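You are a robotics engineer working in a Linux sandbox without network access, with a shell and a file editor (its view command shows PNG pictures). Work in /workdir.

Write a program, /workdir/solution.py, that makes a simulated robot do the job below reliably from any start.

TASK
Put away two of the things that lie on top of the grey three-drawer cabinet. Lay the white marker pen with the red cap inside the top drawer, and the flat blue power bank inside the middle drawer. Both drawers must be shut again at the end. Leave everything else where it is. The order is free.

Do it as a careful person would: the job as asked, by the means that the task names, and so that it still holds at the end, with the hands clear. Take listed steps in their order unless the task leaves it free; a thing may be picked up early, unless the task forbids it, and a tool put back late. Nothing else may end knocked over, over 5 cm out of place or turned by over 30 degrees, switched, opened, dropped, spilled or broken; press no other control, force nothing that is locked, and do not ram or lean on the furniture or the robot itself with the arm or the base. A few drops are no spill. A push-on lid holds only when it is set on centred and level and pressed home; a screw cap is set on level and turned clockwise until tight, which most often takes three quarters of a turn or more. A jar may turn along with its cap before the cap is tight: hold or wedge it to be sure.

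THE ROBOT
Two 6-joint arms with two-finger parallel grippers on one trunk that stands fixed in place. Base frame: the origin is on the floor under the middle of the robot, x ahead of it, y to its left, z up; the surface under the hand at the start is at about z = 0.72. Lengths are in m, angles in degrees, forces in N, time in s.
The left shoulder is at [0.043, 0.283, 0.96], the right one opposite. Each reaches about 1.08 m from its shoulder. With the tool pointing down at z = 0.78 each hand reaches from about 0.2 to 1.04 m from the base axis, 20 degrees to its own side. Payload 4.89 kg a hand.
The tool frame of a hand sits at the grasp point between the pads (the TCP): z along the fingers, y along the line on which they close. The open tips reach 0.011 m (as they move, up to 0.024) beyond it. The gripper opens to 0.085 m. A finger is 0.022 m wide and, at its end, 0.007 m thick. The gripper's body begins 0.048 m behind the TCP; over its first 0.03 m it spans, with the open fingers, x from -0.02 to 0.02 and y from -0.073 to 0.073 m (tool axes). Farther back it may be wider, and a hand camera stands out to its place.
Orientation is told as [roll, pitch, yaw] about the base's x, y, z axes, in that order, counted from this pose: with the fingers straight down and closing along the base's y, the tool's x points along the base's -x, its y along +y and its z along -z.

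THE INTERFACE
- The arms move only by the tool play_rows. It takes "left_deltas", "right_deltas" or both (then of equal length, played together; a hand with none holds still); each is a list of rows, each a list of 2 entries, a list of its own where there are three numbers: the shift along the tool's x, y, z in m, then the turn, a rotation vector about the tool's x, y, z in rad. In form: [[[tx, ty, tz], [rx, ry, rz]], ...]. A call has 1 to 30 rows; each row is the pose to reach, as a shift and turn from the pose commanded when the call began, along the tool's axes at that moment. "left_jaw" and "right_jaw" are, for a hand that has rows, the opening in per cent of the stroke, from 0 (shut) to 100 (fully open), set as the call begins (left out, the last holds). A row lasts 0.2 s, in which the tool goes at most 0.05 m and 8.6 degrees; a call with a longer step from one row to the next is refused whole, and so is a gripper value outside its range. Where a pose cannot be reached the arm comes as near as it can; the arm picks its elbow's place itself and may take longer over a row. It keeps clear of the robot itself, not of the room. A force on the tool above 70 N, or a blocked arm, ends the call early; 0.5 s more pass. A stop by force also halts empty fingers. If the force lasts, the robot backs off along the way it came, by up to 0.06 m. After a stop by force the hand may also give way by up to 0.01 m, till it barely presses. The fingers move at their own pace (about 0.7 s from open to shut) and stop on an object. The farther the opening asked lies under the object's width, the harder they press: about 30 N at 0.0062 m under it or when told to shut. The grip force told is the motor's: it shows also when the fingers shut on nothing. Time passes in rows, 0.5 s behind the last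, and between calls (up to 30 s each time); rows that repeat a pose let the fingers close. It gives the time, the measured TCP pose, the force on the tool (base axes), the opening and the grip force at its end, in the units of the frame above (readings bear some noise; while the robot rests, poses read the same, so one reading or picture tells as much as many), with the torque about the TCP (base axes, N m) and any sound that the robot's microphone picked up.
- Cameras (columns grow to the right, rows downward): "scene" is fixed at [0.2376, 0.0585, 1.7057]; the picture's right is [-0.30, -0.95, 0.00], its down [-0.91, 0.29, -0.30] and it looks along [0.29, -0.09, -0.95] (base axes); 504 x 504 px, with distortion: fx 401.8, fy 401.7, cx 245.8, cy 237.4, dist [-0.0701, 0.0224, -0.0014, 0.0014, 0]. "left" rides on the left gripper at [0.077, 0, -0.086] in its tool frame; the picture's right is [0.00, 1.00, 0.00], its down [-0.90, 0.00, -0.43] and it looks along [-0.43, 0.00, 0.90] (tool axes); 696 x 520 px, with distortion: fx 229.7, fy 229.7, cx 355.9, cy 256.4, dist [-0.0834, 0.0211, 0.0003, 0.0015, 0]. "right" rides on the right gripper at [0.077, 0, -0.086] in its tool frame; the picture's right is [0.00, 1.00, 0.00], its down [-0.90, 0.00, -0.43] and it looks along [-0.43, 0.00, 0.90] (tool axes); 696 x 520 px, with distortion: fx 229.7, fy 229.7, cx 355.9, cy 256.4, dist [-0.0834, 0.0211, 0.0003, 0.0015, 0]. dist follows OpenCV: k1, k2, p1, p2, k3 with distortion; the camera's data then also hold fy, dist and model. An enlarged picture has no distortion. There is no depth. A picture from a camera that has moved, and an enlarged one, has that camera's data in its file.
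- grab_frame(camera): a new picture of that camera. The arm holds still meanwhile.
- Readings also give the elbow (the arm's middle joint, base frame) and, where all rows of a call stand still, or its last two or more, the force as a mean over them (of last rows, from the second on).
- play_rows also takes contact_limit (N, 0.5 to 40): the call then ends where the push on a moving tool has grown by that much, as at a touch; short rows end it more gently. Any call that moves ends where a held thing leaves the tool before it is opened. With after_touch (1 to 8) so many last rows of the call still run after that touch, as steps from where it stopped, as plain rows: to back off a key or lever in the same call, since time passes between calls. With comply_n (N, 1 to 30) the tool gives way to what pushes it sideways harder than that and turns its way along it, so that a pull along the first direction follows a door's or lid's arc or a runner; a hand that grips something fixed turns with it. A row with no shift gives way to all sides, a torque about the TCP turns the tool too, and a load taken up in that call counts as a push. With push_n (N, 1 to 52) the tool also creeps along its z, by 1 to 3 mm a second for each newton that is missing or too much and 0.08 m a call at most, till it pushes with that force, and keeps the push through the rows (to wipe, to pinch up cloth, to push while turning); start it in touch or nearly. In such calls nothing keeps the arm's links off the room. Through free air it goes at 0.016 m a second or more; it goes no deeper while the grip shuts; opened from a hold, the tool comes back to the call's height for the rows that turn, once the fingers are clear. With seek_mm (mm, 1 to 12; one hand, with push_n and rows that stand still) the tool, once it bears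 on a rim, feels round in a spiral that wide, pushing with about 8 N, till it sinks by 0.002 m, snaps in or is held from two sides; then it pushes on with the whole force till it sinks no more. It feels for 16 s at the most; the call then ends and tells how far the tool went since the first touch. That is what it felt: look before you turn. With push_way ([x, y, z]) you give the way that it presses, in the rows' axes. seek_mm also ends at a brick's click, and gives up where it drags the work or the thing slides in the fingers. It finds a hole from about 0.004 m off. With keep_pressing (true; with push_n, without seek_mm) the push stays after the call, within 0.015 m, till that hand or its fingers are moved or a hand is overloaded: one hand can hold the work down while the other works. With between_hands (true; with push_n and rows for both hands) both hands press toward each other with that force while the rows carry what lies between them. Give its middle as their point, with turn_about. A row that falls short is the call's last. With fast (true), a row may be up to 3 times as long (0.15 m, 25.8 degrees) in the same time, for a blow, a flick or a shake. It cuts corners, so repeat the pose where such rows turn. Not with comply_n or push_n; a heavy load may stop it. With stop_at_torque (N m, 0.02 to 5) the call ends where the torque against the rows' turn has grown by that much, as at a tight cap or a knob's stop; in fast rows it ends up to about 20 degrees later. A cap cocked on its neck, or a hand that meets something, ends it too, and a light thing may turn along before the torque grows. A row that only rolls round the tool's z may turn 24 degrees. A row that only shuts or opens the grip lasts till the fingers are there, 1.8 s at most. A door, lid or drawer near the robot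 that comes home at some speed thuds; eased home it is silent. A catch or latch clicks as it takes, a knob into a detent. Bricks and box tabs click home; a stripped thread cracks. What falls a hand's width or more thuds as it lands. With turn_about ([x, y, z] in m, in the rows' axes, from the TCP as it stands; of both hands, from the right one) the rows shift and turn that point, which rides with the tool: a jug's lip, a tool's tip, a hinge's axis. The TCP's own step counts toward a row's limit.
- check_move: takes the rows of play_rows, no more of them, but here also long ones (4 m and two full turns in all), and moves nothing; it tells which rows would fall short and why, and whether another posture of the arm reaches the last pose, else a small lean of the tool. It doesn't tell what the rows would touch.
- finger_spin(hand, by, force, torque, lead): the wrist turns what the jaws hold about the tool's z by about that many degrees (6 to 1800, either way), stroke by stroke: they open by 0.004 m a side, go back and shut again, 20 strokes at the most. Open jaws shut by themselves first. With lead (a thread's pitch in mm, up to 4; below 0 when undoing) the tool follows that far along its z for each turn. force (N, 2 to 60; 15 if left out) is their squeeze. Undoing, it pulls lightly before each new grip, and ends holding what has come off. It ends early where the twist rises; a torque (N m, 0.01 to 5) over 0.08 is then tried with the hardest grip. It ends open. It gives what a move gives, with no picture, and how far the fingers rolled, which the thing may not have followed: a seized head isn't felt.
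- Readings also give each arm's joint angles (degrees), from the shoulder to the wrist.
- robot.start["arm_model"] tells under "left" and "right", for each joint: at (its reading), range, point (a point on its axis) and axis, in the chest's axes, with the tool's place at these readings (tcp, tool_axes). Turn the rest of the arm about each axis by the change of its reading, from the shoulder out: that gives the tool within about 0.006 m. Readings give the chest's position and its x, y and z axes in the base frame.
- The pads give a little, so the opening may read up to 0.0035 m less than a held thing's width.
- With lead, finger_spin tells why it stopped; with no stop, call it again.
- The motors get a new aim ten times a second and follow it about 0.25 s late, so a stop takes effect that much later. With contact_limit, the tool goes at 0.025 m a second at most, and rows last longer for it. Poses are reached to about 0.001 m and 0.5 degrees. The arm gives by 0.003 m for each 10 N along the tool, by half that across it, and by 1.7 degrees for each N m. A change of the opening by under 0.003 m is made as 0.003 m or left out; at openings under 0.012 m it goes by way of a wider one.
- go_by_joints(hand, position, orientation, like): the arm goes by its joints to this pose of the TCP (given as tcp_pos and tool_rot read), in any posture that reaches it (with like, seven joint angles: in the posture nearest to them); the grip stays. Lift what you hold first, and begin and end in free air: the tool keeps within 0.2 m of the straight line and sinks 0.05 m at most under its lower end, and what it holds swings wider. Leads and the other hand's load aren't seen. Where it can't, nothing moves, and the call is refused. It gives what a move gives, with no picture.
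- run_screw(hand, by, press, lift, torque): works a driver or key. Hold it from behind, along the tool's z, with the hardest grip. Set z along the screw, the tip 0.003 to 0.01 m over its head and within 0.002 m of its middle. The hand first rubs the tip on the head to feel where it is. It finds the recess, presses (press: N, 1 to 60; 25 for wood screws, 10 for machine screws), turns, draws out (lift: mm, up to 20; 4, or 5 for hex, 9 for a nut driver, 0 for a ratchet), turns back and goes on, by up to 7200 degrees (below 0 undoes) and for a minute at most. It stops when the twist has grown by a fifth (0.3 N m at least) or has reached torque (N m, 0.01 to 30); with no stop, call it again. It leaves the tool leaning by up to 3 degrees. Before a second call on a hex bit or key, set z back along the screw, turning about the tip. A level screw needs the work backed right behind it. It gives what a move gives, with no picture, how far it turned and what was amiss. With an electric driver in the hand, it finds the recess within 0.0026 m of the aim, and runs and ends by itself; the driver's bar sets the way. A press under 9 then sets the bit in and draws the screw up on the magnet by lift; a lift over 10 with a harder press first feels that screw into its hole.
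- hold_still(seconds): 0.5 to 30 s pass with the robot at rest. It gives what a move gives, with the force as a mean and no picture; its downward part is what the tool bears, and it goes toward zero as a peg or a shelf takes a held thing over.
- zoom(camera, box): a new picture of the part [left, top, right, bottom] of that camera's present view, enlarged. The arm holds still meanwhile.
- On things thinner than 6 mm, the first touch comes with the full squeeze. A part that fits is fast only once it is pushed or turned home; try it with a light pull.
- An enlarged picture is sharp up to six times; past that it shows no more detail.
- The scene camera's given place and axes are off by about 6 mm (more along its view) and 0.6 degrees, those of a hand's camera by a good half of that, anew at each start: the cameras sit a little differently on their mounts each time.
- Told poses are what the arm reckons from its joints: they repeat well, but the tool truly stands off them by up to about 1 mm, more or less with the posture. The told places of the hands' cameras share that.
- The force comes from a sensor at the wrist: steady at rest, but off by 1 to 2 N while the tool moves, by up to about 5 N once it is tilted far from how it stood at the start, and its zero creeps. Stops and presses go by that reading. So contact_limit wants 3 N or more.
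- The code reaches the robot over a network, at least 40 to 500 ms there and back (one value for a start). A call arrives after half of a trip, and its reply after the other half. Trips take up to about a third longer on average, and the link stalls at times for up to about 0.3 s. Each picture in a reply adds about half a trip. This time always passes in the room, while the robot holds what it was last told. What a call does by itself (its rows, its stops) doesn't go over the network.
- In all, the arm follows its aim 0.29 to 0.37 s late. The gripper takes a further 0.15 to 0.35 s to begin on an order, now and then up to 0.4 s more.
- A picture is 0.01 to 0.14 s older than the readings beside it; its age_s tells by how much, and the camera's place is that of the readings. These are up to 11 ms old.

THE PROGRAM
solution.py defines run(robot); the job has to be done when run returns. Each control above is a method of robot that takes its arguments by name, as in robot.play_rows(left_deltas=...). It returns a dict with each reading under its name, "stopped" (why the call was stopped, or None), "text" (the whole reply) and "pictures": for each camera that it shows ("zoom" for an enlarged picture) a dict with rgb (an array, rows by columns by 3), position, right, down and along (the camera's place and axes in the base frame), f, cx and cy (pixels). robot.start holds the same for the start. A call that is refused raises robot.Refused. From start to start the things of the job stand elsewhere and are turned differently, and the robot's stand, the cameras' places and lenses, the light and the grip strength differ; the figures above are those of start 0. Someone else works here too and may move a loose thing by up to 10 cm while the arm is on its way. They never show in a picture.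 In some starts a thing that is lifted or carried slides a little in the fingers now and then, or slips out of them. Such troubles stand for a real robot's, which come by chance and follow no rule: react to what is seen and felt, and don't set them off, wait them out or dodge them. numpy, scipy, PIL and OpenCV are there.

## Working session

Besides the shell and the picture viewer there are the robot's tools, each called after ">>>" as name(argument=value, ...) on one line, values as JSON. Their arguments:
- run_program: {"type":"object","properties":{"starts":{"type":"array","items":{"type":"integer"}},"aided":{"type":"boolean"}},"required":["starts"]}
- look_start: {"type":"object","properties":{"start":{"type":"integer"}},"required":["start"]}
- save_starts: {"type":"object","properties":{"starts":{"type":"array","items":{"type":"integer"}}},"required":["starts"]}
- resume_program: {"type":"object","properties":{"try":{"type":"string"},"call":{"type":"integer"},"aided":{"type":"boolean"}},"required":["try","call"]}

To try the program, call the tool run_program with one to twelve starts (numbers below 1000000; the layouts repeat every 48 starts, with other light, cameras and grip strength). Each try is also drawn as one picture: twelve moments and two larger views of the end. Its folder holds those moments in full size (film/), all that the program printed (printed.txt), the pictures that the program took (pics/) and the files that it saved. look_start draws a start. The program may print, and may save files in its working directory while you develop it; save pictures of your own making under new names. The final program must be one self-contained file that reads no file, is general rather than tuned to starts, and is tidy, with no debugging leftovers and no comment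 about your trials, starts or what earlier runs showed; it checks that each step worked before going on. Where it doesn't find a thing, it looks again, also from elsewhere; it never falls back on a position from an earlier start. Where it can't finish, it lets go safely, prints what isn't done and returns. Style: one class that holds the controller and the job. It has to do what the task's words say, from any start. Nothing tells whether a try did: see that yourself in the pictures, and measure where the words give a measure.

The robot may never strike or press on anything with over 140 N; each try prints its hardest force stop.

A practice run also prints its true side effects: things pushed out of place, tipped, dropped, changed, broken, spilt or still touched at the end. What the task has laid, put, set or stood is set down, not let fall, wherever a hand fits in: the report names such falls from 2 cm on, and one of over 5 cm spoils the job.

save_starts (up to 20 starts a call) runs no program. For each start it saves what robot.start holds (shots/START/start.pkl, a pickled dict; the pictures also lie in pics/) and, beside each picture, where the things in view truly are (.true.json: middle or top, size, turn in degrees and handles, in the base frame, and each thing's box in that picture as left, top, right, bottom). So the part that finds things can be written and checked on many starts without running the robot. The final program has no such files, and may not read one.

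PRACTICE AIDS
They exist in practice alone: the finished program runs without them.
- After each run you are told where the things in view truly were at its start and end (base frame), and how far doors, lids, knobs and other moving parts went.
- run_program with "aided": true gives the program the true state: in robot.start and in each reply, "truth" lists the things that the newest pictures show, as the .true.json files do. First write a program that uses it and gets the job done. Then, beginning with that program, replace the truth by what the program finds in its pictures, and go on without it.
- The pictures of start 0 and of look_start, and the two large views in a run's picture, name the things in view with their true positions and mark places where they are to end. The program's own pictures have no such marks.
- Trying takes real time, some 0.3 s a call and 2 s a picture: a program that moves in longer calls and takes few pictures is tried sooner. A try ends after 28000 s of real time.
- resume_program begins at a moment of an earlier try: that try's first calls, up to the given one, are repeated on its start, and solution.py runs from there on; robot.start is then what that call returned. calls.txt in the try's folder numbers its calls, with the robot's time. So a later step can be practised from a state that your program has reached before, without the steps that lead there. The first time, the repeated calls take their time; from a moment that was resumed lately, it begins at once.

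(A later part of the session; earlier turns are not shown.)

>>> run_program(starts=[2017,2020,2023,2024,2026,2028,2029,2030,2032,2035,2037,2041])

```text
start 2017: the program ran to its end; ended at 375 s after 154 calls; force stops 0; side effects: none; picture: runs/016_start2017/film.png
truly, at the start (base frame, m): top gear cabinet drawer middle [0.731, -0.166, 0.606], slid to 0.0 (shut 0.0, open 0.455); marker pen middle [0.795, -0.262, 0.729], turned -117.0 degrees; middle gear cabinet drawer middle [0.728, -0.162, 0.408], slid to 0.0 (shut 0.0, open 0.455); power bank middle [1.015, -0.274, 0.728], turned 135.0 degrees; torch middle [0.647, -0.199, 0.742], turned -129.0 degrees; masking tape middle [0.789, -0.034, 0.732], turned -136.0 degrees; highlighter middle [0.846, -0.36, 0.728], turned -107.0 degrees
truly, at the end (base frame, m): top gear cabinet drawer middle [0.731, -0.166, 0.606], slid to -0.0 (shut 0.0, open 0.455); marker pen middle [0.745, -0.195, 0.593], turned -105.0 degrees; middle gear cabinet drawer middle [0.728, -0.162, 0.408], slid to -0.0 (shut 0.0, open 0.455); power bank middle [0.812, -0.156, 0.373], turned 0.0 degrees
truly, parts that move: top gear cabinet drawer slides from 0 (shut) to 455 (open) mm: 0 at the start, 0 to 343.1 on the way, -0 at the end; middle gear cabinet drawer slides from 0 (shut) to 455 (open) mm: 0 at the start, 0 to 424.5 on the way, -0 at the end; bottom gear cabinet drawer slides from 0 (shut) to 455 (open) mm: 0 at the start, 0 to 0 on the way, 0 at the end

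start 2020: the program ran to its end; ended at 326 s after 129 calls; force stops 0; side effects: none; picture: runs/016_start2020/film.png
truly, at the start (base frame, m): top gear cabinet drawer middle [0.767, -0.13, 0.606], slid to 0.0 (shut 0.0, open 0.455); marker pen middle [0.647, -0.145, 0.729], turned 101.0 degrees; middle gear cabinet drawer middle [0.763, -0.127, 0.408], slid to 0.0 (shut 0.0, open 0.455); power bank middle [0.919, -0.14, 0.728], turned -161.0 degrees; torch middle [0.711, -0.238, 0.742], turned -129.0 degrees; highlighter middle [0.909, -0.399, 0.728], turned -107.0 degrees; masking tape middle [0.825, 0.001, 0.732], turned -136.0 degrees
truly, at the end (base frame, m): top gear cabinet drawer middle [0.767, -0.13, 0.606], slid to -0.0 (shut 0.0, open 0.455); marker pen middle [0.793, -0.147, 0.593], turned 75.0 degrees; middle gear cabinet drawer middle [0.763, -0.127, 0.408], slid to -0.0 (shut 0.0, open 0.455); power bank middle [0.84, -0.114, 0.373], turned -165.0 degrees
truly, parts that move: top gear cabinet drawer slides from 0 (shut) to 455 (open) mm: 0 at the start, 0 to 342.8 on the way, -0 at the end; middle gear cabinet drawer slides from 0 (shut) to 455 (open) mm: 0 at the start, 0 to 423 on the way, -0 at the end; bottom gear cabinet drawer slides from 0 (shut) to 455 (open) mm: 0 at the start, 0 to 0 on the way, 0 at the end

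start 2023: the program ran to its end; ended at 299 s after 119 calls; force stops 0; side effects: none; picture: runs/016_start2023/film.png
truly, at the start (base frame, m): top gear cabinet drawer middle [0.802, -0.166, 0.606], slid to 0.0 (shut 0.0, open 0.455); marker pen middle [1.1, -0.291, 0.729], turned -133.0 degrees; middle gear cabinet drawer middle [0.799, -0.162, 0.408], slid to 0.0 (shut 0.0, open 0.455); power bank middle [1.015, -0.21, 0.728], turned -46.0 degrees; torch middle [0.765, -0.293, 0.742], turned -129.0 degrees; masking tape middle [0.86, -0.034, 0.732], turned -136.0 degrees
truly, at the end (base frame, m): top gear cabinet drawer middle [0.802, -0.166, 0.606], slid to 0.0 (shut 0.0, open 0.455); marker pen middle [0.801, -0.198, 0.593], turned 44.0 degrees; middle gear cabinet drawer middle [0.799, -0.162, 0.408], slid to -0.0 (shut 0.0, open 0.455); power bank middle [0.884, -0.183, 0.373], turned -165.0 degrees
truly, parts that move: top gear cabinet drawer slides from 0 (shut) to 455 (open) mm: 0 at the start, 0 to 342.1 on the way, 0 at the end; middle gear cabinet drawer slides from 0 (shut) to 455 (open) mm: 0 at the start, 0 to 426.8 on the way, -0 at the end; bottom gear cabinet drawer slides from 0 (shut) to 455 (open) mm: 0 at the start, 0 to 0 on the way, 0 at the end

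start 2024: the program ran to its end; ended at 422 s after 156 calls; force stops 0; side effects: none; picture: runs/016_start2024/film.png
truly, at the start (base frame, m): top gear cabinet drawer middle [0.767, -0.201, 0.606], slid to 0.0 (shut 0.0, open 0.455); marker pen middle [0.739, -0.309, 0.729], turned -120.0 degrees; middle gear cabinet drawer middle [0.763, -0.197, 0.408], slid to 0.0 (shut 0.0, open 0.455); power bank middle [1.063, -0.275, 0.728], turned 36.0 degrees; torch middle [0.618, -0.216, 0.742], turned -129.0 degrees; highlighter middle [0.817, -0.377, 0.728], turned -107.0 degrees; masking tape middle [0.825, -0.069, 0.732], turned -136.0 degrees
truly, at the end (base frame, m): top gear cabinet drawer middle [0.767, -0.201, 0.606], slid to 0.0 (shut 0.0, open 0.455); marker pen middle [0.776, -0.236, 0.592], turned -104.0 degrees; middle gear cabinet drawer middle [0.763, -0.197, 0.408], slid to -0.0 (shut 0.0, open 0.455); power bank middle [0.846, -0.215, 0.373], turned 15.0 degrees
truly, parts that move: top gear cabinet drawer slides from 0 (shut) to 455 (open) mm: 0 at the start, 0 to 343.3 on the way, 0 at the end; middle gear cabinet drawer slides from 0 (shut) to 455 (open) mm: 0 at the start, 0 to 423.8 on the way, -0 at the end; bottom gear cabinet drawer slides from 0 (shut) to 455 (open) mm: 0 at the start, 0 to 0 on the way, 0 at the end
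Trouble: stopped in row 8 (right hand): the held thing left the tool; the commanded pose is now the measured one.

start 2026: the program ran to its end; ended at 388 s after 160 calls; force stops 0; side effects: none; picture: runs/016_start2026/film.png
truly, at the start (base frame, m): top gear cabinet drawer middle [0.767, -0.13, 0.606], slid to 0.0 (shut 0.0, open 0.455); marker pen middle [0.651, -0.223, 0.729], turned 35.0 degrees; middle gear cabinet drawer middle [0.763, -0.127, 0.408], slid to 0.0 (shut 0.0, open 0.455); power bank middle [1.042, -0.208, 0.728], turned -17.0 degrees; highlighter middle [0.803, -0.293, 0.728], turned -107.0 degrees; torch middle [0.604, -0.132, 0.742], turned -129.0 degrees; masking tape middle [0.825, 0.001, 0.732], turned -136.0 degrees
truly, at the end (base frame, m): top gear cabinet drawer middle [0.767, -0.13, 0.606], slid to 0.0 (shut 0.0, open 0.455); marker pen middle [0.778, -0.164, 0.593], turned 75.0 degrees; middle gear cabinet drawer middle [0.763, -0.127, 0.408], slid to -0.0 (shut 0.0, open 0.455); power bank middle [0.854, -0.141, 0.373], turned -150.0 degrees
truly, parts that move: top gear cabinet drawer slides from 0 (shut) to 455 (open) mm: 0 at the start, 0 to 342.6 on the way, 0 at the end; middle gear cabinet drawer slides from 0 (shut) to 455 (open) mm: 0 at the start, 0 to 423.4 on the way, -0 at the end; bottom gear cabinet drawer slides from 0 (shut) to 455 (open) mm: 0 at the start, 0 to 0 on the way, 0 at the end
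Trouble: stopped in row 7 (right hand): the held thing left the tool; the commanded pose is now the measured one.

start 2028: the program ran to its end; ended at 348 s after 131 calls; force stops 0; side effects: none; picture: runs/016_start2028/film.png
truly, at the start (base frame, m): top gear cabinet drawer middle [0.731, -0.166, 0.606], slid to 0.0 (shut 0.0, open 0.455); marker pen middle [0.659, -0.362, 0.729], turned 118.0 degrees; middle gear cabinet drawer middle [0.728, -0.162, 0.408], slid to 0.0 (shut 0.0, open 0.455); power bank middle [1.024, -0.212, 0.728], turned -75.0 degrees; torch middle [0.653, -0.193, 0.742], turned -129.0 degrees; masking tape middle [0.789, -0.034, 0.732], turned -136.0 degrees; highlighter middle [0.852, -0.354, 0.728], turned -107.0 degrees
truly, at the end (base frame, m): top gear cabinet drawer middle [0.731, -0.166, 0.606], slid to -0.0 (shut 0.0, open 0.455); marker pen middle [0.816, -0.132, 0.593], turned 180.0 degrees; middle gear cabinet drawer middle [0.728, -0.162, 0.408], slid to 0.0 (shut 0.0, open 0.455); power bank middle [0.813, -0.184, 0.373], turned -165.0 degrees
truly, parts that move: top gear cabinet drawer slides from 0 (shut) to 455 (open) mm: 0 at the start, 0 to 343.2 on the way, -0 at the end; middle gear cabinet drawer slides from 0 (shut) to 455 (open) mm: 0 at the start, 0 to 425.4 on the way, 0 at the end; bottom gear cabinet drawer slides from 0 (shut) to 455 (open) mm: 0 at the start, 0 to 0 on the way, 0 at the end

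start 2029: the program ran to its end; ended at 304 s after 115 calls; force stops 0; side effects: none; picture: runs/016_start2029/film.png
truly, at the start (base frame, m): top gear cabinet drawer middle [0.802, -0.166, 0.606], slid to 0.0 (shut 0.0, open 0.455); marker pen middle [0.848, -0.2, 0.729], turned 115.0 degrees; middle gear cabinet drawer middle [0.799, -0.162, 0.408], slid to 0.0 (shut 0.0, open 0.455); power bank middle [0.977, -0.172, 0.728], turned 48.0 degrees; torch middle [0.673, -0.243, 0.742], turned -129.0 degrees; masking tape middle [0.86, -0.034, 0.732], turned -136.0 degrees; highlighter middle [0.873, -0.404, 0.728], turned -107.0 degrees
truly, at the end (base frame, m): top gear cabinet drawer middle [0.802, -0.166, 0.606], slid to 0.0 (shut 0.0, open 0.455); marker pen middle [0.891, -0.126, 0.593], turned -180.0 degrees; middle gear cabinet drawer middle [0.799, -0.162, 0.408], slid to -0.0 (shut 0.0, open 0.455); power bank middle [0.888, -0.191, 0.373], turned 15.0 degrees
truly, parts that move: top gear cabinet drawer slides from 0 (shut) to 455 (open) mm: 0 at the start, 0 to 342.4 on the way, 0 at the end; middle gear cabinet drawer slides from 0 (shut) to 455 (open) mm: 0 at the start, 0 to 427.3 on the way, -0 at the end; bottom gear cabinet drawer slides from 0 (shut) to 455 (open) mm: 0 at the start, 0 to 0 on the way, 0 at the end

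start 2030: the program ran to its end; ended at 362 s after 160 calls; force stops 0; side effects: none; picture: runs/016_start2030/film.png
truly, at the start (base frame, m): top gear cabinet drawer middle [0.834, 0.1, 0.606], slid to 0.0 (shut 0.0, open 0.455); marker pen middle [1.001, -0.006, 0.729], turned 118.0 degrees; middle gear cabinet drawer middle [0.83, 0.1, 0.408], slid to 0.0 (shut 0.0, open 0.455); power bank middle [1.012, 0.211, 0.728], turned -116.0 degrees; torch middle [0.878, -0.016, 0.742], turned -84.0 degrees; masking tape middle [0.782, 0.234, 0.732], turned -91.0 degrees
truly, at the end (base frame, m): top gear cabinet drawer middle [0.834, 0.1, 0.606], slid to 0.0 (shut 0.0, open 0.455); middle gear cabinet drawer middle [0.83, 0.1, 0.408], slid to -0.0 (shut 0.0, open 0.455); power bank middle [0.863, 0.186, 0.373], turned -150.0 degrees
truly, parts that move: top gear cabinet drawer slides from 0 (shut) to 455 (open) mm: 0 at the start, 0 to 340.5 on the way, 0 at the end; middle gear cabinet drawer slides from 0 (shut) to 455 (open) mm: 0 at the start, 0 to 349.4 on the way, -0 at the end; bottom gear cabinet drawer slides from 0 (shut) to 455 (open) mm: 0 at the start, 0 to 0 on the way, 0 at the end

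start 2032: the program ran to its end; ended at 421 s after 162 calls; force stops 0; side effects: none; picture: runs/016_start2032/film.png
truly, at the start (base frame, m): top gear cabinet drawer middle [0.884, 0.25, 0.606], slid to 0.0 (shut 0.0, open 0.455); marker pen middle [1.073, 0.257, 0.729], turned 130.0 degrees; middle gear cabinet drawer middle [0.88, 0.25, 0.408], slid to 0.0 (shut 0.0, open 0.455); power bank middle [1.116, 0.404, 0.728], turned 175.0 degrees
truly, at the end (base frame, m): top gear cabinet drawer middle [0.884, 0.25, 0.606], slid to -0.0 (shut 0.0, open 0.455); middle gear cabinet drawer middle [0.88, 0.25, 0.408], slid to 0.0 (shut 0.0, open 0.455); power bank middle [0.923, 0.318, 0.373], turned -150.0 degrees
truly, parts that move: top gear cabinet drawer slides from 0 (shut) to 455 (open) mm: 0 at the start, 0 to 342.5 on the way, -0 at the end; middle gear cabinet drawer slides from 0 (shut) to 455 (open) mm: 0 at the start, 0 to 407.3 on the way, 0 at the end; bottom gear cabinet drawer slides from 0 (shut) to 455 (open) mm: 0 at the start, 0 to 0 on the way, 0 at the end

start 2035: the program ran to its end; ended at 322 s after 133 calls; force stops 0; side effects: none; picture: runs/016_start2035/film.png
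truly, at the start (base frame, m): top gear cabinet drawer middle [0.732, -0.307, 0.606], slid to 0.0 (shut 0.0, open 0.455); marker pen middle [0.777, -0.47, 0.729], turned 106.0 degrees; middle gear cabinet drawer middle [0.728, -0.303, 0.408], slid to 0.0 (shut 0.0, open 0.455); power bank middle [1.037, -0.393, 0.728], turned 119.0 degrees; torch middle [0.666, -0.406, 0.742], turned -129.0 degrees; masking tape middle [0.789, -0.175, 0.732], turned -136.0 degrees
truly, at the end (base frame, m): top gear cabinet drawer middle [0.732, -0.307, 0.606], slid to 0.0 (shut 0.0, open 0.455); marker pen middle [0.816, -0.271, 0.593], turned -180.0 degrees; middle gear cabinet drawer middle [0.728, -0.303, 0.408], slid to 0.0 (shut 0.0, open 0.455); power bank middle [0.812, -0.31, 0.373], turned 0.0 degrees; cereal bowl middle [0.572, 0.714, 0.754], turned -45.0 degrees
truly, parts that move: top gear cabinet drawer slides from 0 (shut) to 455 (open) mm: 0 at the start, 0 to 343.8 on the way, 0 at the end; middle gear cabinet drawer slides from 0 (shut) to 455 (open) mm: 0 at the start, 0 to 425.3 on the way, 0 at the end; bottom gear cabinet drawer slides from 0 (shut) to 455 (open) mm: 0 at the start, 0 to 0 on the way, 0 at the end

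start 2037: the program ran to its end; ended at 293 s after 113 calls; force stops 0; side effects: none; picture: runs/016_start2037/film.png
truly, at the start (base frame, m): top gear cabinet drawer middle [0.873, -0.166, 0.606], slid to 0.0 (shut 0.0, open 0.455); marker pen middle [1.059, -0.342, 0.729], turned 59.0 degrees; middle gear cabinet drawer middle [0.869, -0.162, 0.408], slid to 0.0 (shut 0.0, open 0.455); power bank middle [1.025, -0.226, 0.728], turned 157.0 degrees; torch middle [0.735, -0.192, 0.742], turned -129.0 degrees; highlighter middle [0.934, -0.353, 0.728], turned -107.0 degrees; masking tape middle [0.931, -0.034, 0.732], turned -136.0 degrees
truly, at the end (base frame, m): top gear cabinet drawer middle [0.873, -0.166, 0.606], slid to -0.0 (shut 0.0, open 0.455); marker pen middle [0.874, -0.194, 0.593], turned 46.0 degrees; middle gear cabinet drawer middle [0.869, -0.162, 0.408], slid to -0.0 (shut 0.0, open 0.455); power bank middle [0.959, -0.217, 0.373], turned 59.0 degrees
truly, parts that move: top gear cabinet drawer slides from 0 (shut) to 455 (open) mm: 0 at the start, 0 to 343.9 on the way, -0 at the end; middle gear cabinet drawer slides from 0 (shut) to 455 (open) mm: 0 at the start, 0 to 426.2 on the way, -0 at the end; bottom gear cabinet drawer slides from 0 (shut) to 455 (open) mm: 0 at the start, 0 to 0 on the way, 0 at the end

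start 2041: the program ran to its end; ended at 374 s after 148 calls; force stops 0; side effects: none; picture: runs/016_start2041/film.png
truly, at the start (base frame, m): top gear cabinet drawer middle [0.834, 0.1, 0.606], slid to 0.0 (shut 0.0, open 0.455); marker pen middle [1.024, 0.247, 0.729], turned 86.0 degrees; middle gear cabinet drawer middle [0.83, 0.1, 0.408], slid to 0.0 (shut 0.0, open 0.455); power bank middle [0.922, -0.029, 0.728], turned 75.0 degrees; torch middle [0.798, -0.051, 0.742], turned -84.0 degrees; masking tape middle [0.782, 0.234, 0.732], turned -91.0 degrees; highlighter middle [1.053, -0.024, 0.728], turned -62.0 degrees
truly, at the end (base frame, m): top gear cabinet drawer middle [0.834, 0.1, 0.606], slid to -0.0 (shut 0.0, open 0.455); marker pen middle [0.864, 0.136, 0.593], turned 91.0 degrees; middle gear cabinet drawer middle [0.83, 0.1, 0.408], slid to -0.0 (shut 0.0, open 0.455); power bank middle [0.871, 0.185, 0.373], turned 45.0 degrees
truly, parts that move: top gear cabinet drawer slides from 0 (shut) to 455 (open) mm: 0 at the start, 0 to 340.2 on the way, -0 at the end; middle gear cabinet drawer slides from 0 (shut) to 455 (open) mm: 0 at the start, 0 to 349.1 on the way, -0 at the end; bottom gear cabinet drawer slides from 0 (shut) to 455 (open) mm: 0 at the start, 0 to 0 on the way, 0 at the end
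```

```bash
cd /workdir/dev && cat mk.sh && ./mk.sh final && wc /workdir/solution.py && cmp /workdir/solution.py core.py; cat /workdir/solution.py | head -400
```

```text
#!/bin/sh
cd /workdir/dev
if [ "$1" = final ]; then cp core.py ../solution.py; else cat core.py devwrap.py > ../solution.py; fi
[ "$1" = drop ] && sed -i "s,^DROP = False,DROP = True," ../solution.py
python3 -m py_compile ../solution.py && echo built $1
built final
 1231  7326 64472 /workdir/solution.py
"""Lay the red-capped marker in the top drawer and the power bank in the middle drawer.

The cabinet is found by its outline, which also corrects the hand cameras' mounts. Every grip,
view and route is then chosen against a model of the arms, the furniture and the loose things.
Lengths are in m, joint angles in degrees, poses are 4 x 4 matrices.
"""
from functools import cache
from itertools import product
from types import SimpleNamespace as Record

import cv2
import numpy as np
from numpy.linalg import inv, norm
from scipy import ndimage
from scipy.optimize import least_squares
from scipy.sparse.csgraph import dijkstra
from scipy.spatial.distance import cdist
from scipy.spatial.transform import Rotation

AHEAD, ACROSS, UP = np.eye(3)

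# The robot, in the base frame. Boxes are (x from, x to, y from, y to, z from, z to).
SIDE = {"left": 1, "right": -1}
OTHER = {"left": "right", "right": "left"}
SHOULDER = {hand: np.array([0.06, 0.42 * side, 0.96]) for hand, side in SIDE.items()}
UPPER_ARM, FOREARM, WRIST_OFFSET, WRIST, TOOL = 0.425, 0.392, 0.134, 0.1, 0.242
JOINT_RANGE = np.array([[-120, -80, 2, -60, 20, -172], [120, 110, 152, 270, 160, 172]])
PARKED = np.array([-55.0, -15, 105, 90, 90, 0])
TRUNK = [(-0.14, 0.172, -0.56, 0.56, 0, 0.815), (-0.16, 0, -0.1, 0.1, 0.8, 2)]
# Spheres along an arm: way along upper arm, forearm, elbow axis, wrist and tool, then radius.
LINKS = np.array(
    [(t, 0, 0.138, 0, 0, 0.06) for t in np.linspace(0.05, UPPER_ARM, 6)]
    + [(UPPER_ARM, 0, t, 0, 0, 0.06) for t in (0.08, 0.02)]
    + [(UPPER_ARM, t, 0.007, 0, 0, 0.046) for t in np.linspace(0.06, FOREARM, 8)]
    + [(UPPER_ARM, FOREARM, t, 0, 0, 0.046) for t in (-0.015, 0.07)]
    + [(UPPER_ARM, FOREARM, WRIST_OFFSET, t, 0, 0.046) for t in (-0.015, 0.05, 0.11)]
    + [(UPPER_ARM, FOREARM, WRIST_OFFSET, WRIST, t, 0.046) for t in (-0.02, 0.035, 0.08)])
INNER_LINKS = 16
ARM_MARGIN, HAND_MARGIN = 0.015, 0.003
STROKE, PAD = 0.085, 0.011
# Edges of one open finger and of the palm, as a hand's camera sees them (tool frame).
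FINGER_EDGES = np.array([
    [(0.011, -0.0485, 0.011), (0.011, -0.0435, 0.011)],
    [(0.009, -0.0425, 0.011), (0, -0.0425, 0.011)],
    [(0, -0.0425, 0.011), (-0.009, -0.0425, 0.011)],
    [(-0.011, -0.0425, 0.008), (-0.011, -0.0425, -0.007)],
    [(-0.011, -0.0425, -0.007), (-0.011, -0.0425, -0.022)],
    [(0.02, -0.0135, -0.049), (0.02, -0.0065, -0.049)]])
GRIPPER_EDGES = np.concatenate([FINGER_EDGES, FINGER_EDGES[:, ::-1] * (1, -1, 1)])

# The cabinet, in its own frame: origin on the floor under the handles, x out of the drawers.
BACK, FRONT, HALF_WIDTH, TOP = -0.587, -0.036, 0.23, 0.72
INNER_BACK, INNER_FRONT, INNER_HALF = -0.534, -0.068, 0.185
PANEL, BAR, HANDLE_HEIGHTS = 0.018, 0.012, (0.623, 0.441, 0.186)
DRAWERS = {
    "top": dict(floor=0.584, rim=0.662, panel=(0.551, 0.695), handle=0.623, pull=0.34),
    "middle": dict(floor=0.365, rim=0.495, panel=(0.333, 0.549), handle=0.441, pull=0.425)}
CORNERS = np.array([(FRONT, -HALF_WIDTH, TOP), (FRONT, HALF_WIDTH, TOP),
                    (BACK, HALF_WIDTH, TOP), (BACK, -HALF_WIDTH, TOP)])
OUTLINE = np.array([(a + (b - a) * k / 8, a + (b - a) * (k + 1) / 8)
                    for a, b in zip(CORNERS, np.roll(CORNERS, -1, 0)) for k in range(8)])
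# The cabinet's body, the walls, the shelf and the side table.
FURNITURE = [(BACK, FRONT, -HALF_WIDTH, HALF_WIDTH, 0, TOP), (-1, -0.6, -3, 3, 0, 3),
             (-1, 3, 1.6, 2, 0, 3), (-0.6, -0.2, -1.6, -0.35, 0, 0.94),
             (0.5, 1.6, -1.6, -0.55, 0, 0.9)]
CELL, CLUTTER_HEIGHT, FLAT_HEIGHT = 0.002, 0.05, 0.026
BARE, FAINT, SOLID = range(3)

# The things. Patches are the stretches that each colour takes along a thing's length. It may be
# gripped off its middle by the shifts (at a cost of balance each m) and askew by the skews.
THINGS = [
    dict(name="marker", drawer="top", size=(0.135, 0.018, 0.018), opening=0.04, least_fit=0.35,
         patches=dict(red=[(0.0205, 0.0675), (-0.0675, -0.061)], white=[(-0.061, 0.0205)]),
         shifts=(-0.04, -0.02, 0, 0.02, 0.04), balance=0.1, skews=(0, 15, 30, 42, 52),
         slides=False),
    dict(name="power bank", drawer="middle", size=(0.14, 0.068, 0.016), opening=STROKE,
         least_fit=0.6, patches=dict(blue=[(-0.07, 0.07)]), shifts=(-0.02, 0, 0.02), balance=0.6,
         skews=(0,), slides=True)]
TILTS = (-47, -40, -30, -20, -10, 0, 10, 20, 30)
LEEWAYS = (0, 0.003, 0.006, 0.012)

# Length of one row of a move.
FREE, LADEN, GENTLE, FEELING = 0.045, 0.03, 0.016, 0.005


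def rigid(position, axes):
    """Pose, or array of poses, from positions and rotation matrices."""
    position = np.asarray(position, float)
    result = np.zeros(np.broadcast_shapes(position.shape[:-1], axes.shape[:-2]) + (4, 4))
    result[..., :3, :3], result[..., :3, 3], result[..., 3, 3] = axes, position, 1
    return result


def pose(position=(0, 0, 0), turn=(0, 0, 0)):
    """Pose, or array of poses, from positions and rotation vectors."""
    turn = np.asarray(turn, float)
    axes = Rotation.from_rotvec(turn.reshape(-1, 3)).as_matrix()
    return rigid(position, axes.reshape(turn.shape + (3,)))


def split(poses):
    """Positions and rotation vectors of poses."""
    return poses[..., :3, 3], Rotation.from_matrix(poses[..., :3, :3]).as_rotvec()


def vector(x, y, z):
    return np.stack(np.broadcast_arrays(x, y, z), -1).astype(float)


def combinations(*values):
    return [a.ravel() for a in np.meshgrid(*values, indexing="ij")]


def apply(poses, points):
    return points @ np.swapaxes(poses[..., :3, :3], -1, -2) + poses[..., None, :3, 3]


def pointing(heading, tilt):
    """Tool pose with the fingers down, tilted about their closing line and turned to a heading."""
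    return pose(turn=vector(0, 0, heading)) @ pose(turn=vector(0, np.pi - tilt, 0))


def backed_off(tools, height):
    """Where the tool waits above a pose at which it works."""
    return pose(UP * (height - 0.03)) @ tools @ pose(UP * -0.05)


def forward_kinematics(hand, joints):
    """Tool poses and the centres of the arm's spheres."""
    side = SIDE[hand]
    q1, q2, q3, q4, q5, q6 = np.moveaxis(np.radians(joints)[..., None], -2, 0)
    outward = np.cos(q1) * AHEAD - side * np.sin(q1) * ACROSS
    inward = side * np.cross(outward, UP)
    upper, fore, wrist, normal = (np.sin(a) * outward + np.cos(a) * UP for a in (
        q2, q2 + q3, q2 + q3 - q4 + np.pi / 2, q2 + q3 - q4 + np.pi))
    z = np.sin(q5) * normal + np.cos(q5) * inward
    x = side * np.cross(z, wrist) * np.sin(q6) - wrist * np.cos(q6)
    links = np.stack([upper, fore, inward, wrist, z], -2)
    tip = SHOULDER[hand] + np.array([UPPER_ARM, FOREARM, WRIST_OFFSET, WRIST, TOOL]) @ links
    return rigid(tip, np.stack([x, np.cross(z, x), z], -1)), SHOULDER[hand] + LINKS[:, :5] @ links


def inverse_kinematics(hand, tools):
    """Joint angles with the elbow up, and the reach to spare (negative where out of reach)."""
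    side, x, z = SIDE[hand], tools[..., :3, 0], tools[..., :3, 2]
    centre = tools[..., :3, 3] - TOOL * z - SHOULDER[hand]
    radius = np.maximum(norm(centre[..., :2], axis=-1), WRIST_OFFSET)
    heading = np.arctan2(centre[..., 1], centre[..., 0]) + side * np.arcsin(WRIST_OFFSET / radius)
    outward = vector(np.cos(heading), np.sin(heading), 0)
    q5 = np.arccos((side * np.cross(outward, UP) * z).sum(-1).clip(-1, 1))
    lean = np.arctan2((z * outward).sum(-1), z[..., 2]) - np.pi / 2
    wrist = np.sin(lean)[..., None] * outward + np.cos(lean)[..., None] * UP
    out, rise = ((centre - WRIST * wrist) * outward).sum(-1), centre[..., 2] - WRIST * wrist[..., 2]
    span = np.hypot(out, rise)
    q3 = np.arccos(((span**2 - UPPER_ARM**2 - FOREARM**2) / (2 * UPPER_ARM * FOREARM)).clip(-1, 1))
    q2 = np.arctan2(out, rise) - np.arctan2(FOREARM * np.sin(q3), UPPER_ARM + FOREARM * np.cos(q3))
    q4 = (q2 + q3 + np.pi / 2 - lean + 1.3) % (2 * np.pi) - 1.3
    q6 = np.arctan2(side * (x * np.cross(z, wrist)).sum(-1), -(x * wrist).sum(-1))
    joints = np.degrees(np.stack([-side * heading, q2, q3, q4, q5, q6], -1))
    inside = np.minimum(joints - JOINT_RANGE[0], JOINT_RANGE[1] - joints)
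    inside[..., 2] = JOINT_RANGE[1, 2] - joints[..., 2]
    spare = np.minimum(UPPER_ARM + FOREARM - 0.004 - span, 0.003 * inside.min(-1))
    return joints, np.minimum(spare, radius - WRIST_OFFSET - 0.05)


def tip_reach(opening):
    """How far the finger tips stand out beyond the tool's origin."""
    return np.sqrt(0.0571**2 - (opening / 2 - 0.005) ** 2) - 0.032


def gripper_spheres(opening):
    """Spheres (x, y, z, radius) of the gripper's body and of its pads, in the tool frame."""
    y, z = opening / 2, tip_reach(opening)
    body = [(0, 0, -0.085, 0.036), (0, 0, -0.12, 0.042), (0.08, 0, -0.097, 0.022),
            (0.055, 0, -0.105, 0.015), (-0.042, 0, -0.1, 0.024)]
    pads = []
    for s in (-1, 1):
        body += [(x, s * (y + 0.025), z - 0.051, 0.009) for x in (-0.008, 0.008)]
        body += [(0, s * (0.045 + y / 4), -0.068, 0.018), (0, s * 0.045, -0.088, 0.022)]
        pads += [(x, s * (y + 0.0035), z - back, 0.005)
                 for x in (-0.007, 0.007) for back in (0.004, 0.018)]
        pads += [(0, s * (y + 0.009), z - 0.035, 0.012)]
    return np.array(body), np.array(pads)


def box_distance(points, boxes):
    """Signed distance from each point to the nearest box."""
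    points = np.moveaxis(points, -1, 0).astype(np.float32)
    nearest = np.inf
    for box in np.reshape(boxes, (-1, 3, 2)).tolist():
        x, y, z = (np.maximum(low - p, p - high) for p, (low, high) in zip(points, box))
        outside = np.sqrt(x.clip(0) ** 2 + y.clip(0) ** 2 + z.clip(0) ** 2)
        nearest = np.minimum(nearest, outside + np.maximum(np.maximum(x, y), z).clip(max=0))
    return nearest


def sphere_distance(points, centres, radii):
    """Signed distance from each point to the nearest sphere."""
    square = ((points**2).sum(-1)[..., None] + (centres**2).sum(-1)[..., None, :]
              - 2 * points @ np.swapaxes(centres, -1, -2))
    return (np.sqrt(square.clip(0)) - radii).min(-1)


def hidden(eyes, points, boxes):
    """Whether a box lies between each eye and each point."""
    eyes = eyes[..., None, :]
    rays = points - eyes + 1e-9
    result = False
    for box in np.reshape(boxes, (-1, 3, 2)):
        a, b = (box[:, 0] - eyes) / rays, (box[:, 1] - eyes) / rays
        enter, leave = np.minimum(a, b).max(-1), np.maximum(a, b).min(-1)
        result = result | ((enter < leave) & (enter < 0.999) & (leave > 0))
    return result


def to_pixels(view, points):
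    """Pixel coordinates of points given in the camera's frame."""
    x, y = np.moveaxis(points[..., :2] / np.maximum(points[..., 2:], 1e-3), -1, 0)
    k1, k2, p1, p2, k3 = view.distortion
    r2 = np.minimum(x * x + y * y, 5)
    radial = 1 + r2 * (k1 + r2 * (k2 + r2 * k3))
    bent = [x * radial + 2 * p1 * x * y + p2 * (r2 + 2 * x * x),
            y * radial + 2 * p2 * x * y + p1 * (r2 + 2 * y * y)]
    return np.stack(bent, -1) * view.focal + view.centre


def in_picture(view, points):
    pixels = to_pixels(view, points)
    return (points[..., 2] > 0.02) & ((pixels > 2) & (pixels < view.size - 3)).all(-1)


def sample(image, pixels):
    return cv2.remap(image, pixels.astype(np.float32), None, cv2.INTER_LINEAR,
                     borderMode=cv2.BORDER_REPLICATE)


def edge_profiles(view, edges, offsets):
    """Normals of edges in the picture, and the colour gradient at offsets along these."""
    along = np.linspace(0, 1, 12)[:, None]
    line = to_pixels(view, edges[:, :1] + along * (edges[:, 1:] - edges[:, :1]))
    normals = (line[:, -1] - line[:, 0])[:, ::-1] * (1, -1)
    normals /= norm(normals, axis=-1, keepdims=True)
    pixels = line[:, :, None] + offsets[:, None] * normals[:, None, None]
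    strips = sample(view.colour, pixels.reshape(-1, len(offsets), 2))
    return normals, np.gradient(strips.reshape(pixels.shape[:3] + (3,)).mean(1), offsets, axis=1)


def disc(diameter):
    size = int(diameter / CELL) | 1
    return cv2.getStructuringElement(cv2.MORPH_ELLIPSE, (size, size))


class Job:
    """The controller and the job. A step that does not work raises a RuntimeError."""

    def __init__(self, robot):
        self.robot = robot
        self.state = robot.start
        self.random = np.random.default_rng(0)
        self.cabinet = pose()
        self.views = [self.make_view(*item) for item in robot.start["pictures"].items()]
        self.lens = {view.camera: view for view in self.views}
        self.mount = {hand: inv(self.tool(hand)) @ self.lens[hand].told for hand in SIDE}
        self.mount_error = {hand: np.zeros(6) for hand in SIDE}
        self.top = self.make_surface("cabinet top", BACK, FRONT, HALF_WIDTH, floor=TOP, rim=TOP)
        self.drawers = {
            name: self.make_surface(f"{name} drawer", INNER_BACK, INNER_FRONT, INNER_HALF, **data)
            for name, data in DRAWERS.items()}
        self.things = [self.make_thing(**data) for data in THINGS]
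        self.hand = None
        self.leeway = 0

    @staticmethod
    def make_view(camera, picture):
        axes = np.column_stack([picture["right"], picture["down"], picture["along"]])
        colour = np.log(picture["rgb"].astype(np.float32) + 12)
        return Record(camera=camera, told=rigid(picture["position"], axes),
                      colour=cv2.GaussianBlur(colour, (0, 0), 0.7),
                      size=np.array(colour.shape[1::-1]),
                      focal=np.array([picture["f"], picture.get("fy", picture["f"])]),
                      centre=np.array([picture["cx"], picture["cy"]]),
                      distortion=picture.get("dist", np.zeros(5)))

    @staticmethod
    def make_surface(name, back, front, half, **data):
        """A level face on which things lie; what has not been seen of it counts as cluttered."""
        cells = vector(np.arange(back, front, CELL)[:, None], np.arange(-half, half, CELL), 0)
        return Record(name=name, cells=cells, area=(back, front, -half, half), travel=0.0,
                      shut=True, clutter=np.full(cells.shape[:2], SOLID), layers=[],
                      marked=np.zeros(cells.shape[:2], bool), looks={hand: [] for hand in SIDE},
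                      hover=max(0.08, data["rim"] - data["floor"] + 0.03), **data)

    @staticmethod
    def make_thing(size, **data):
        """A thing, with spheres that fill it; its frame lies under its middle, x along it."""
        length, width, height = size
        x, y = combinations(np.linspace(height - length, length - height, 8) / 2,
                            np.linspace(height - width, width - height, round(width / height)) / 2)
        return Record(length=length, width=width, height=height, balls=vector(x, y, height / 2),
                      surface=None, lie=None, laid=False, fell_at=None, propped=False, misses=[],
                      **data)

    # ---- Readings

    def tool(self, hand):
        turn = Rotation.from_euler("xyz", self.state[f"{hand}_tool_rot"], degrees=True)
        return rigid(self.state[f"{hand}_tcp_pos"], turn.as_matrix() * (-1, 1, -1))

    def joints(self, hand):
        return np.delete(self.state[f"{hand}_joint angles"], 2)

    def opening(self, hand):
        return min(max(self.state[f"{hand}_width"], 0), STROKE)

    def holds(self, hand, width):
        return width - 0.006 < self.opening(hand) < width + 0.005

    # ---- Model of the room

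    def surface_frame(self, surface):
        return self.cabinet @ pose((surface.travel, 0, surface.floor))

    def solids(self):
        """The furniture as boxes in the cabinet's frame, with the drawers as they stand."""
        boxes = FURNITURE + [(FRONT, BAR / 2, -0.086, 0.086, z - BAR / 2, z + BAR / 2)
                             for z in HANDLE_HEIGHTS]
        for drawer in self.drawers.values():
            if drawer.travel > 0.005:
                out, bottom, face = drawer.travel, drawer.panel[0], FRONT + drawer.travel
                boxes += [
                    (face, out + BAR / 2, -0.086, 0.086,
                     drawer.handle - BAR / 2, drawer.handle + BAR / 2),
                    (face - PANEL, face, -HALF_WIDTH, HALF_WIDTH, *drawer.panel),
                    (INNER_FRONT + out, face, -0.21, 0.21, bottom, drawer.rim),
                    (FRONT, face, -0.21, -INNER_HALF, bottom, drawer.rim),
                    (FRONT, face, INNER_HALF, 0.21, bottom, drawer.rim),
                    (FRONT, face, -0.21, 0.21, bottom, drawer.floor)]
        return boxes

    def map_obstacles(self, surface, clutter):
        """Distance maps of the clutter on a surface, each with the height that it may have.

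        Things on the top lie down, so only stout ones are tall; in a drawer, slim ones may stand.
        """
        if surface is self.top:
            inside = CELL * ndimage.distance_transform_edt(clutter != BARE)
            layers = [(inside > 0.008, 0.036), (inside > 0.016, 0.045)]
        else:
            clutter = np.pad(clutter[1:-1, 1:-1], 1, constant_values=SOLID)
            layers = [(ndimage.binary_opening(clutter == SOLID, disc(0.01)), CLUTTER_HEIGHT)]
        layers.append((clutter != BARE, FLAT_HEIGHT))
        surface.layers = [(CELL * (ndimage.distance_transform_edt(~mask) - 0.5), height)
                          for mask, height in layers if mask.any()]

    def clutter_distance(self, surface, points):
        """Distance from points, given in a surface's frame, to the things on that surface."""
        cell = (points[..., :2] - surface.cells[0, 0, :2]) / CELL
        index = np.rint(cell).clip(0, np.array(surface.clutter.shape) - 1).astype(int)
        beyond = CELL * norm(cell - index, axis=-1)
        nearest = np.ones(points.shape[:-1])
        for field, height in surface.layers:
            level = np.hypot(field[index[..., 0], index[..., 1]], beyond)
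            nearest = np.minimum(nearest, np.hypot(level, (points[..., 2] - height).clip(0)))
        return nearest + self.leeway

    def clearance(self, hand, joints, opening, load=None, touching=None, other=PARKED):
        """Room that the arm, the hand and its load have beyond their margins.

        While the hand is touching a surface or drawer, its pads and load only mind the loose
        things there. Otherwise it keeps above the height that any loose thing may have.
        """
        tools, links = forward_kinematics(hand, joints)
        body, pads = gripper_spheres(opening)
        spheres = np.concatenate([body, pads] + ([] if load is None else [load]))
        centres = np.concatenate([links, apply(tools, spheres[:, :3])], -2)
        boxes = self.solids()
        if touching is None:
            boxes += [(*np.add(surface.area, (surface.travel, surface.travel, 0, 0)),
                       surface.floor, surface.floor + CLUTTER_HEIGHT)
                      for surface in (self.top, *self.drawers.values())]
        gaps = box_distance(apply(inv(self.cabinet), centres), boxes)
        if touching is not None:
            gaps[..., len(LINKS) + len(body):] = 1
            gaps = np.minimum(gaps, self.clutter_distance(
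                touching, apply(inv(self.surface_frame(touching)), centres)))

        to_trunk = box_distance(centres, TRUNK)
        to_own_arm = sphere_distance(centres[..., len(LINKS):, :], links[..., :INNER_LINKS, :],
                                     LINKS[:INNER_LINKS, 5])
        to_trunk[..., len(LINKS):] = np.minimum(to_trunk[..., len(LINKS):], to_own_arm) - ARM_MARGIN
        idle_tool, idle_links = forward_kinematics(OTHER[hand], other)
        idle_hand = apply(idle_tool, UP * [[-0.09], [-0.02]])
        idle_arm = np.vstack([idle_links, SHOULDER[OTHER[hand]], idle_hand])
        to_idle_arm = sphere_distance(centres, idle_arm, np.r_[LINKS[:, 5], 0.09, 0.11, 0.08])
        radii = np.r_[LINKS[:, 5] + ARM_MARGIN, spheres[:, 3] + HAND_MARGIN]
        return (np.min([gaps, to_trunk, to_idle_arm], 0) - radii).min(-1)

    def slack(self, hand, tools, opening, load=None, touching=None):
        """Reach and room to spare at tool poses; positive where the arm can take them."""
        joints, spare = inverse_kinematics(hand, tools)
```

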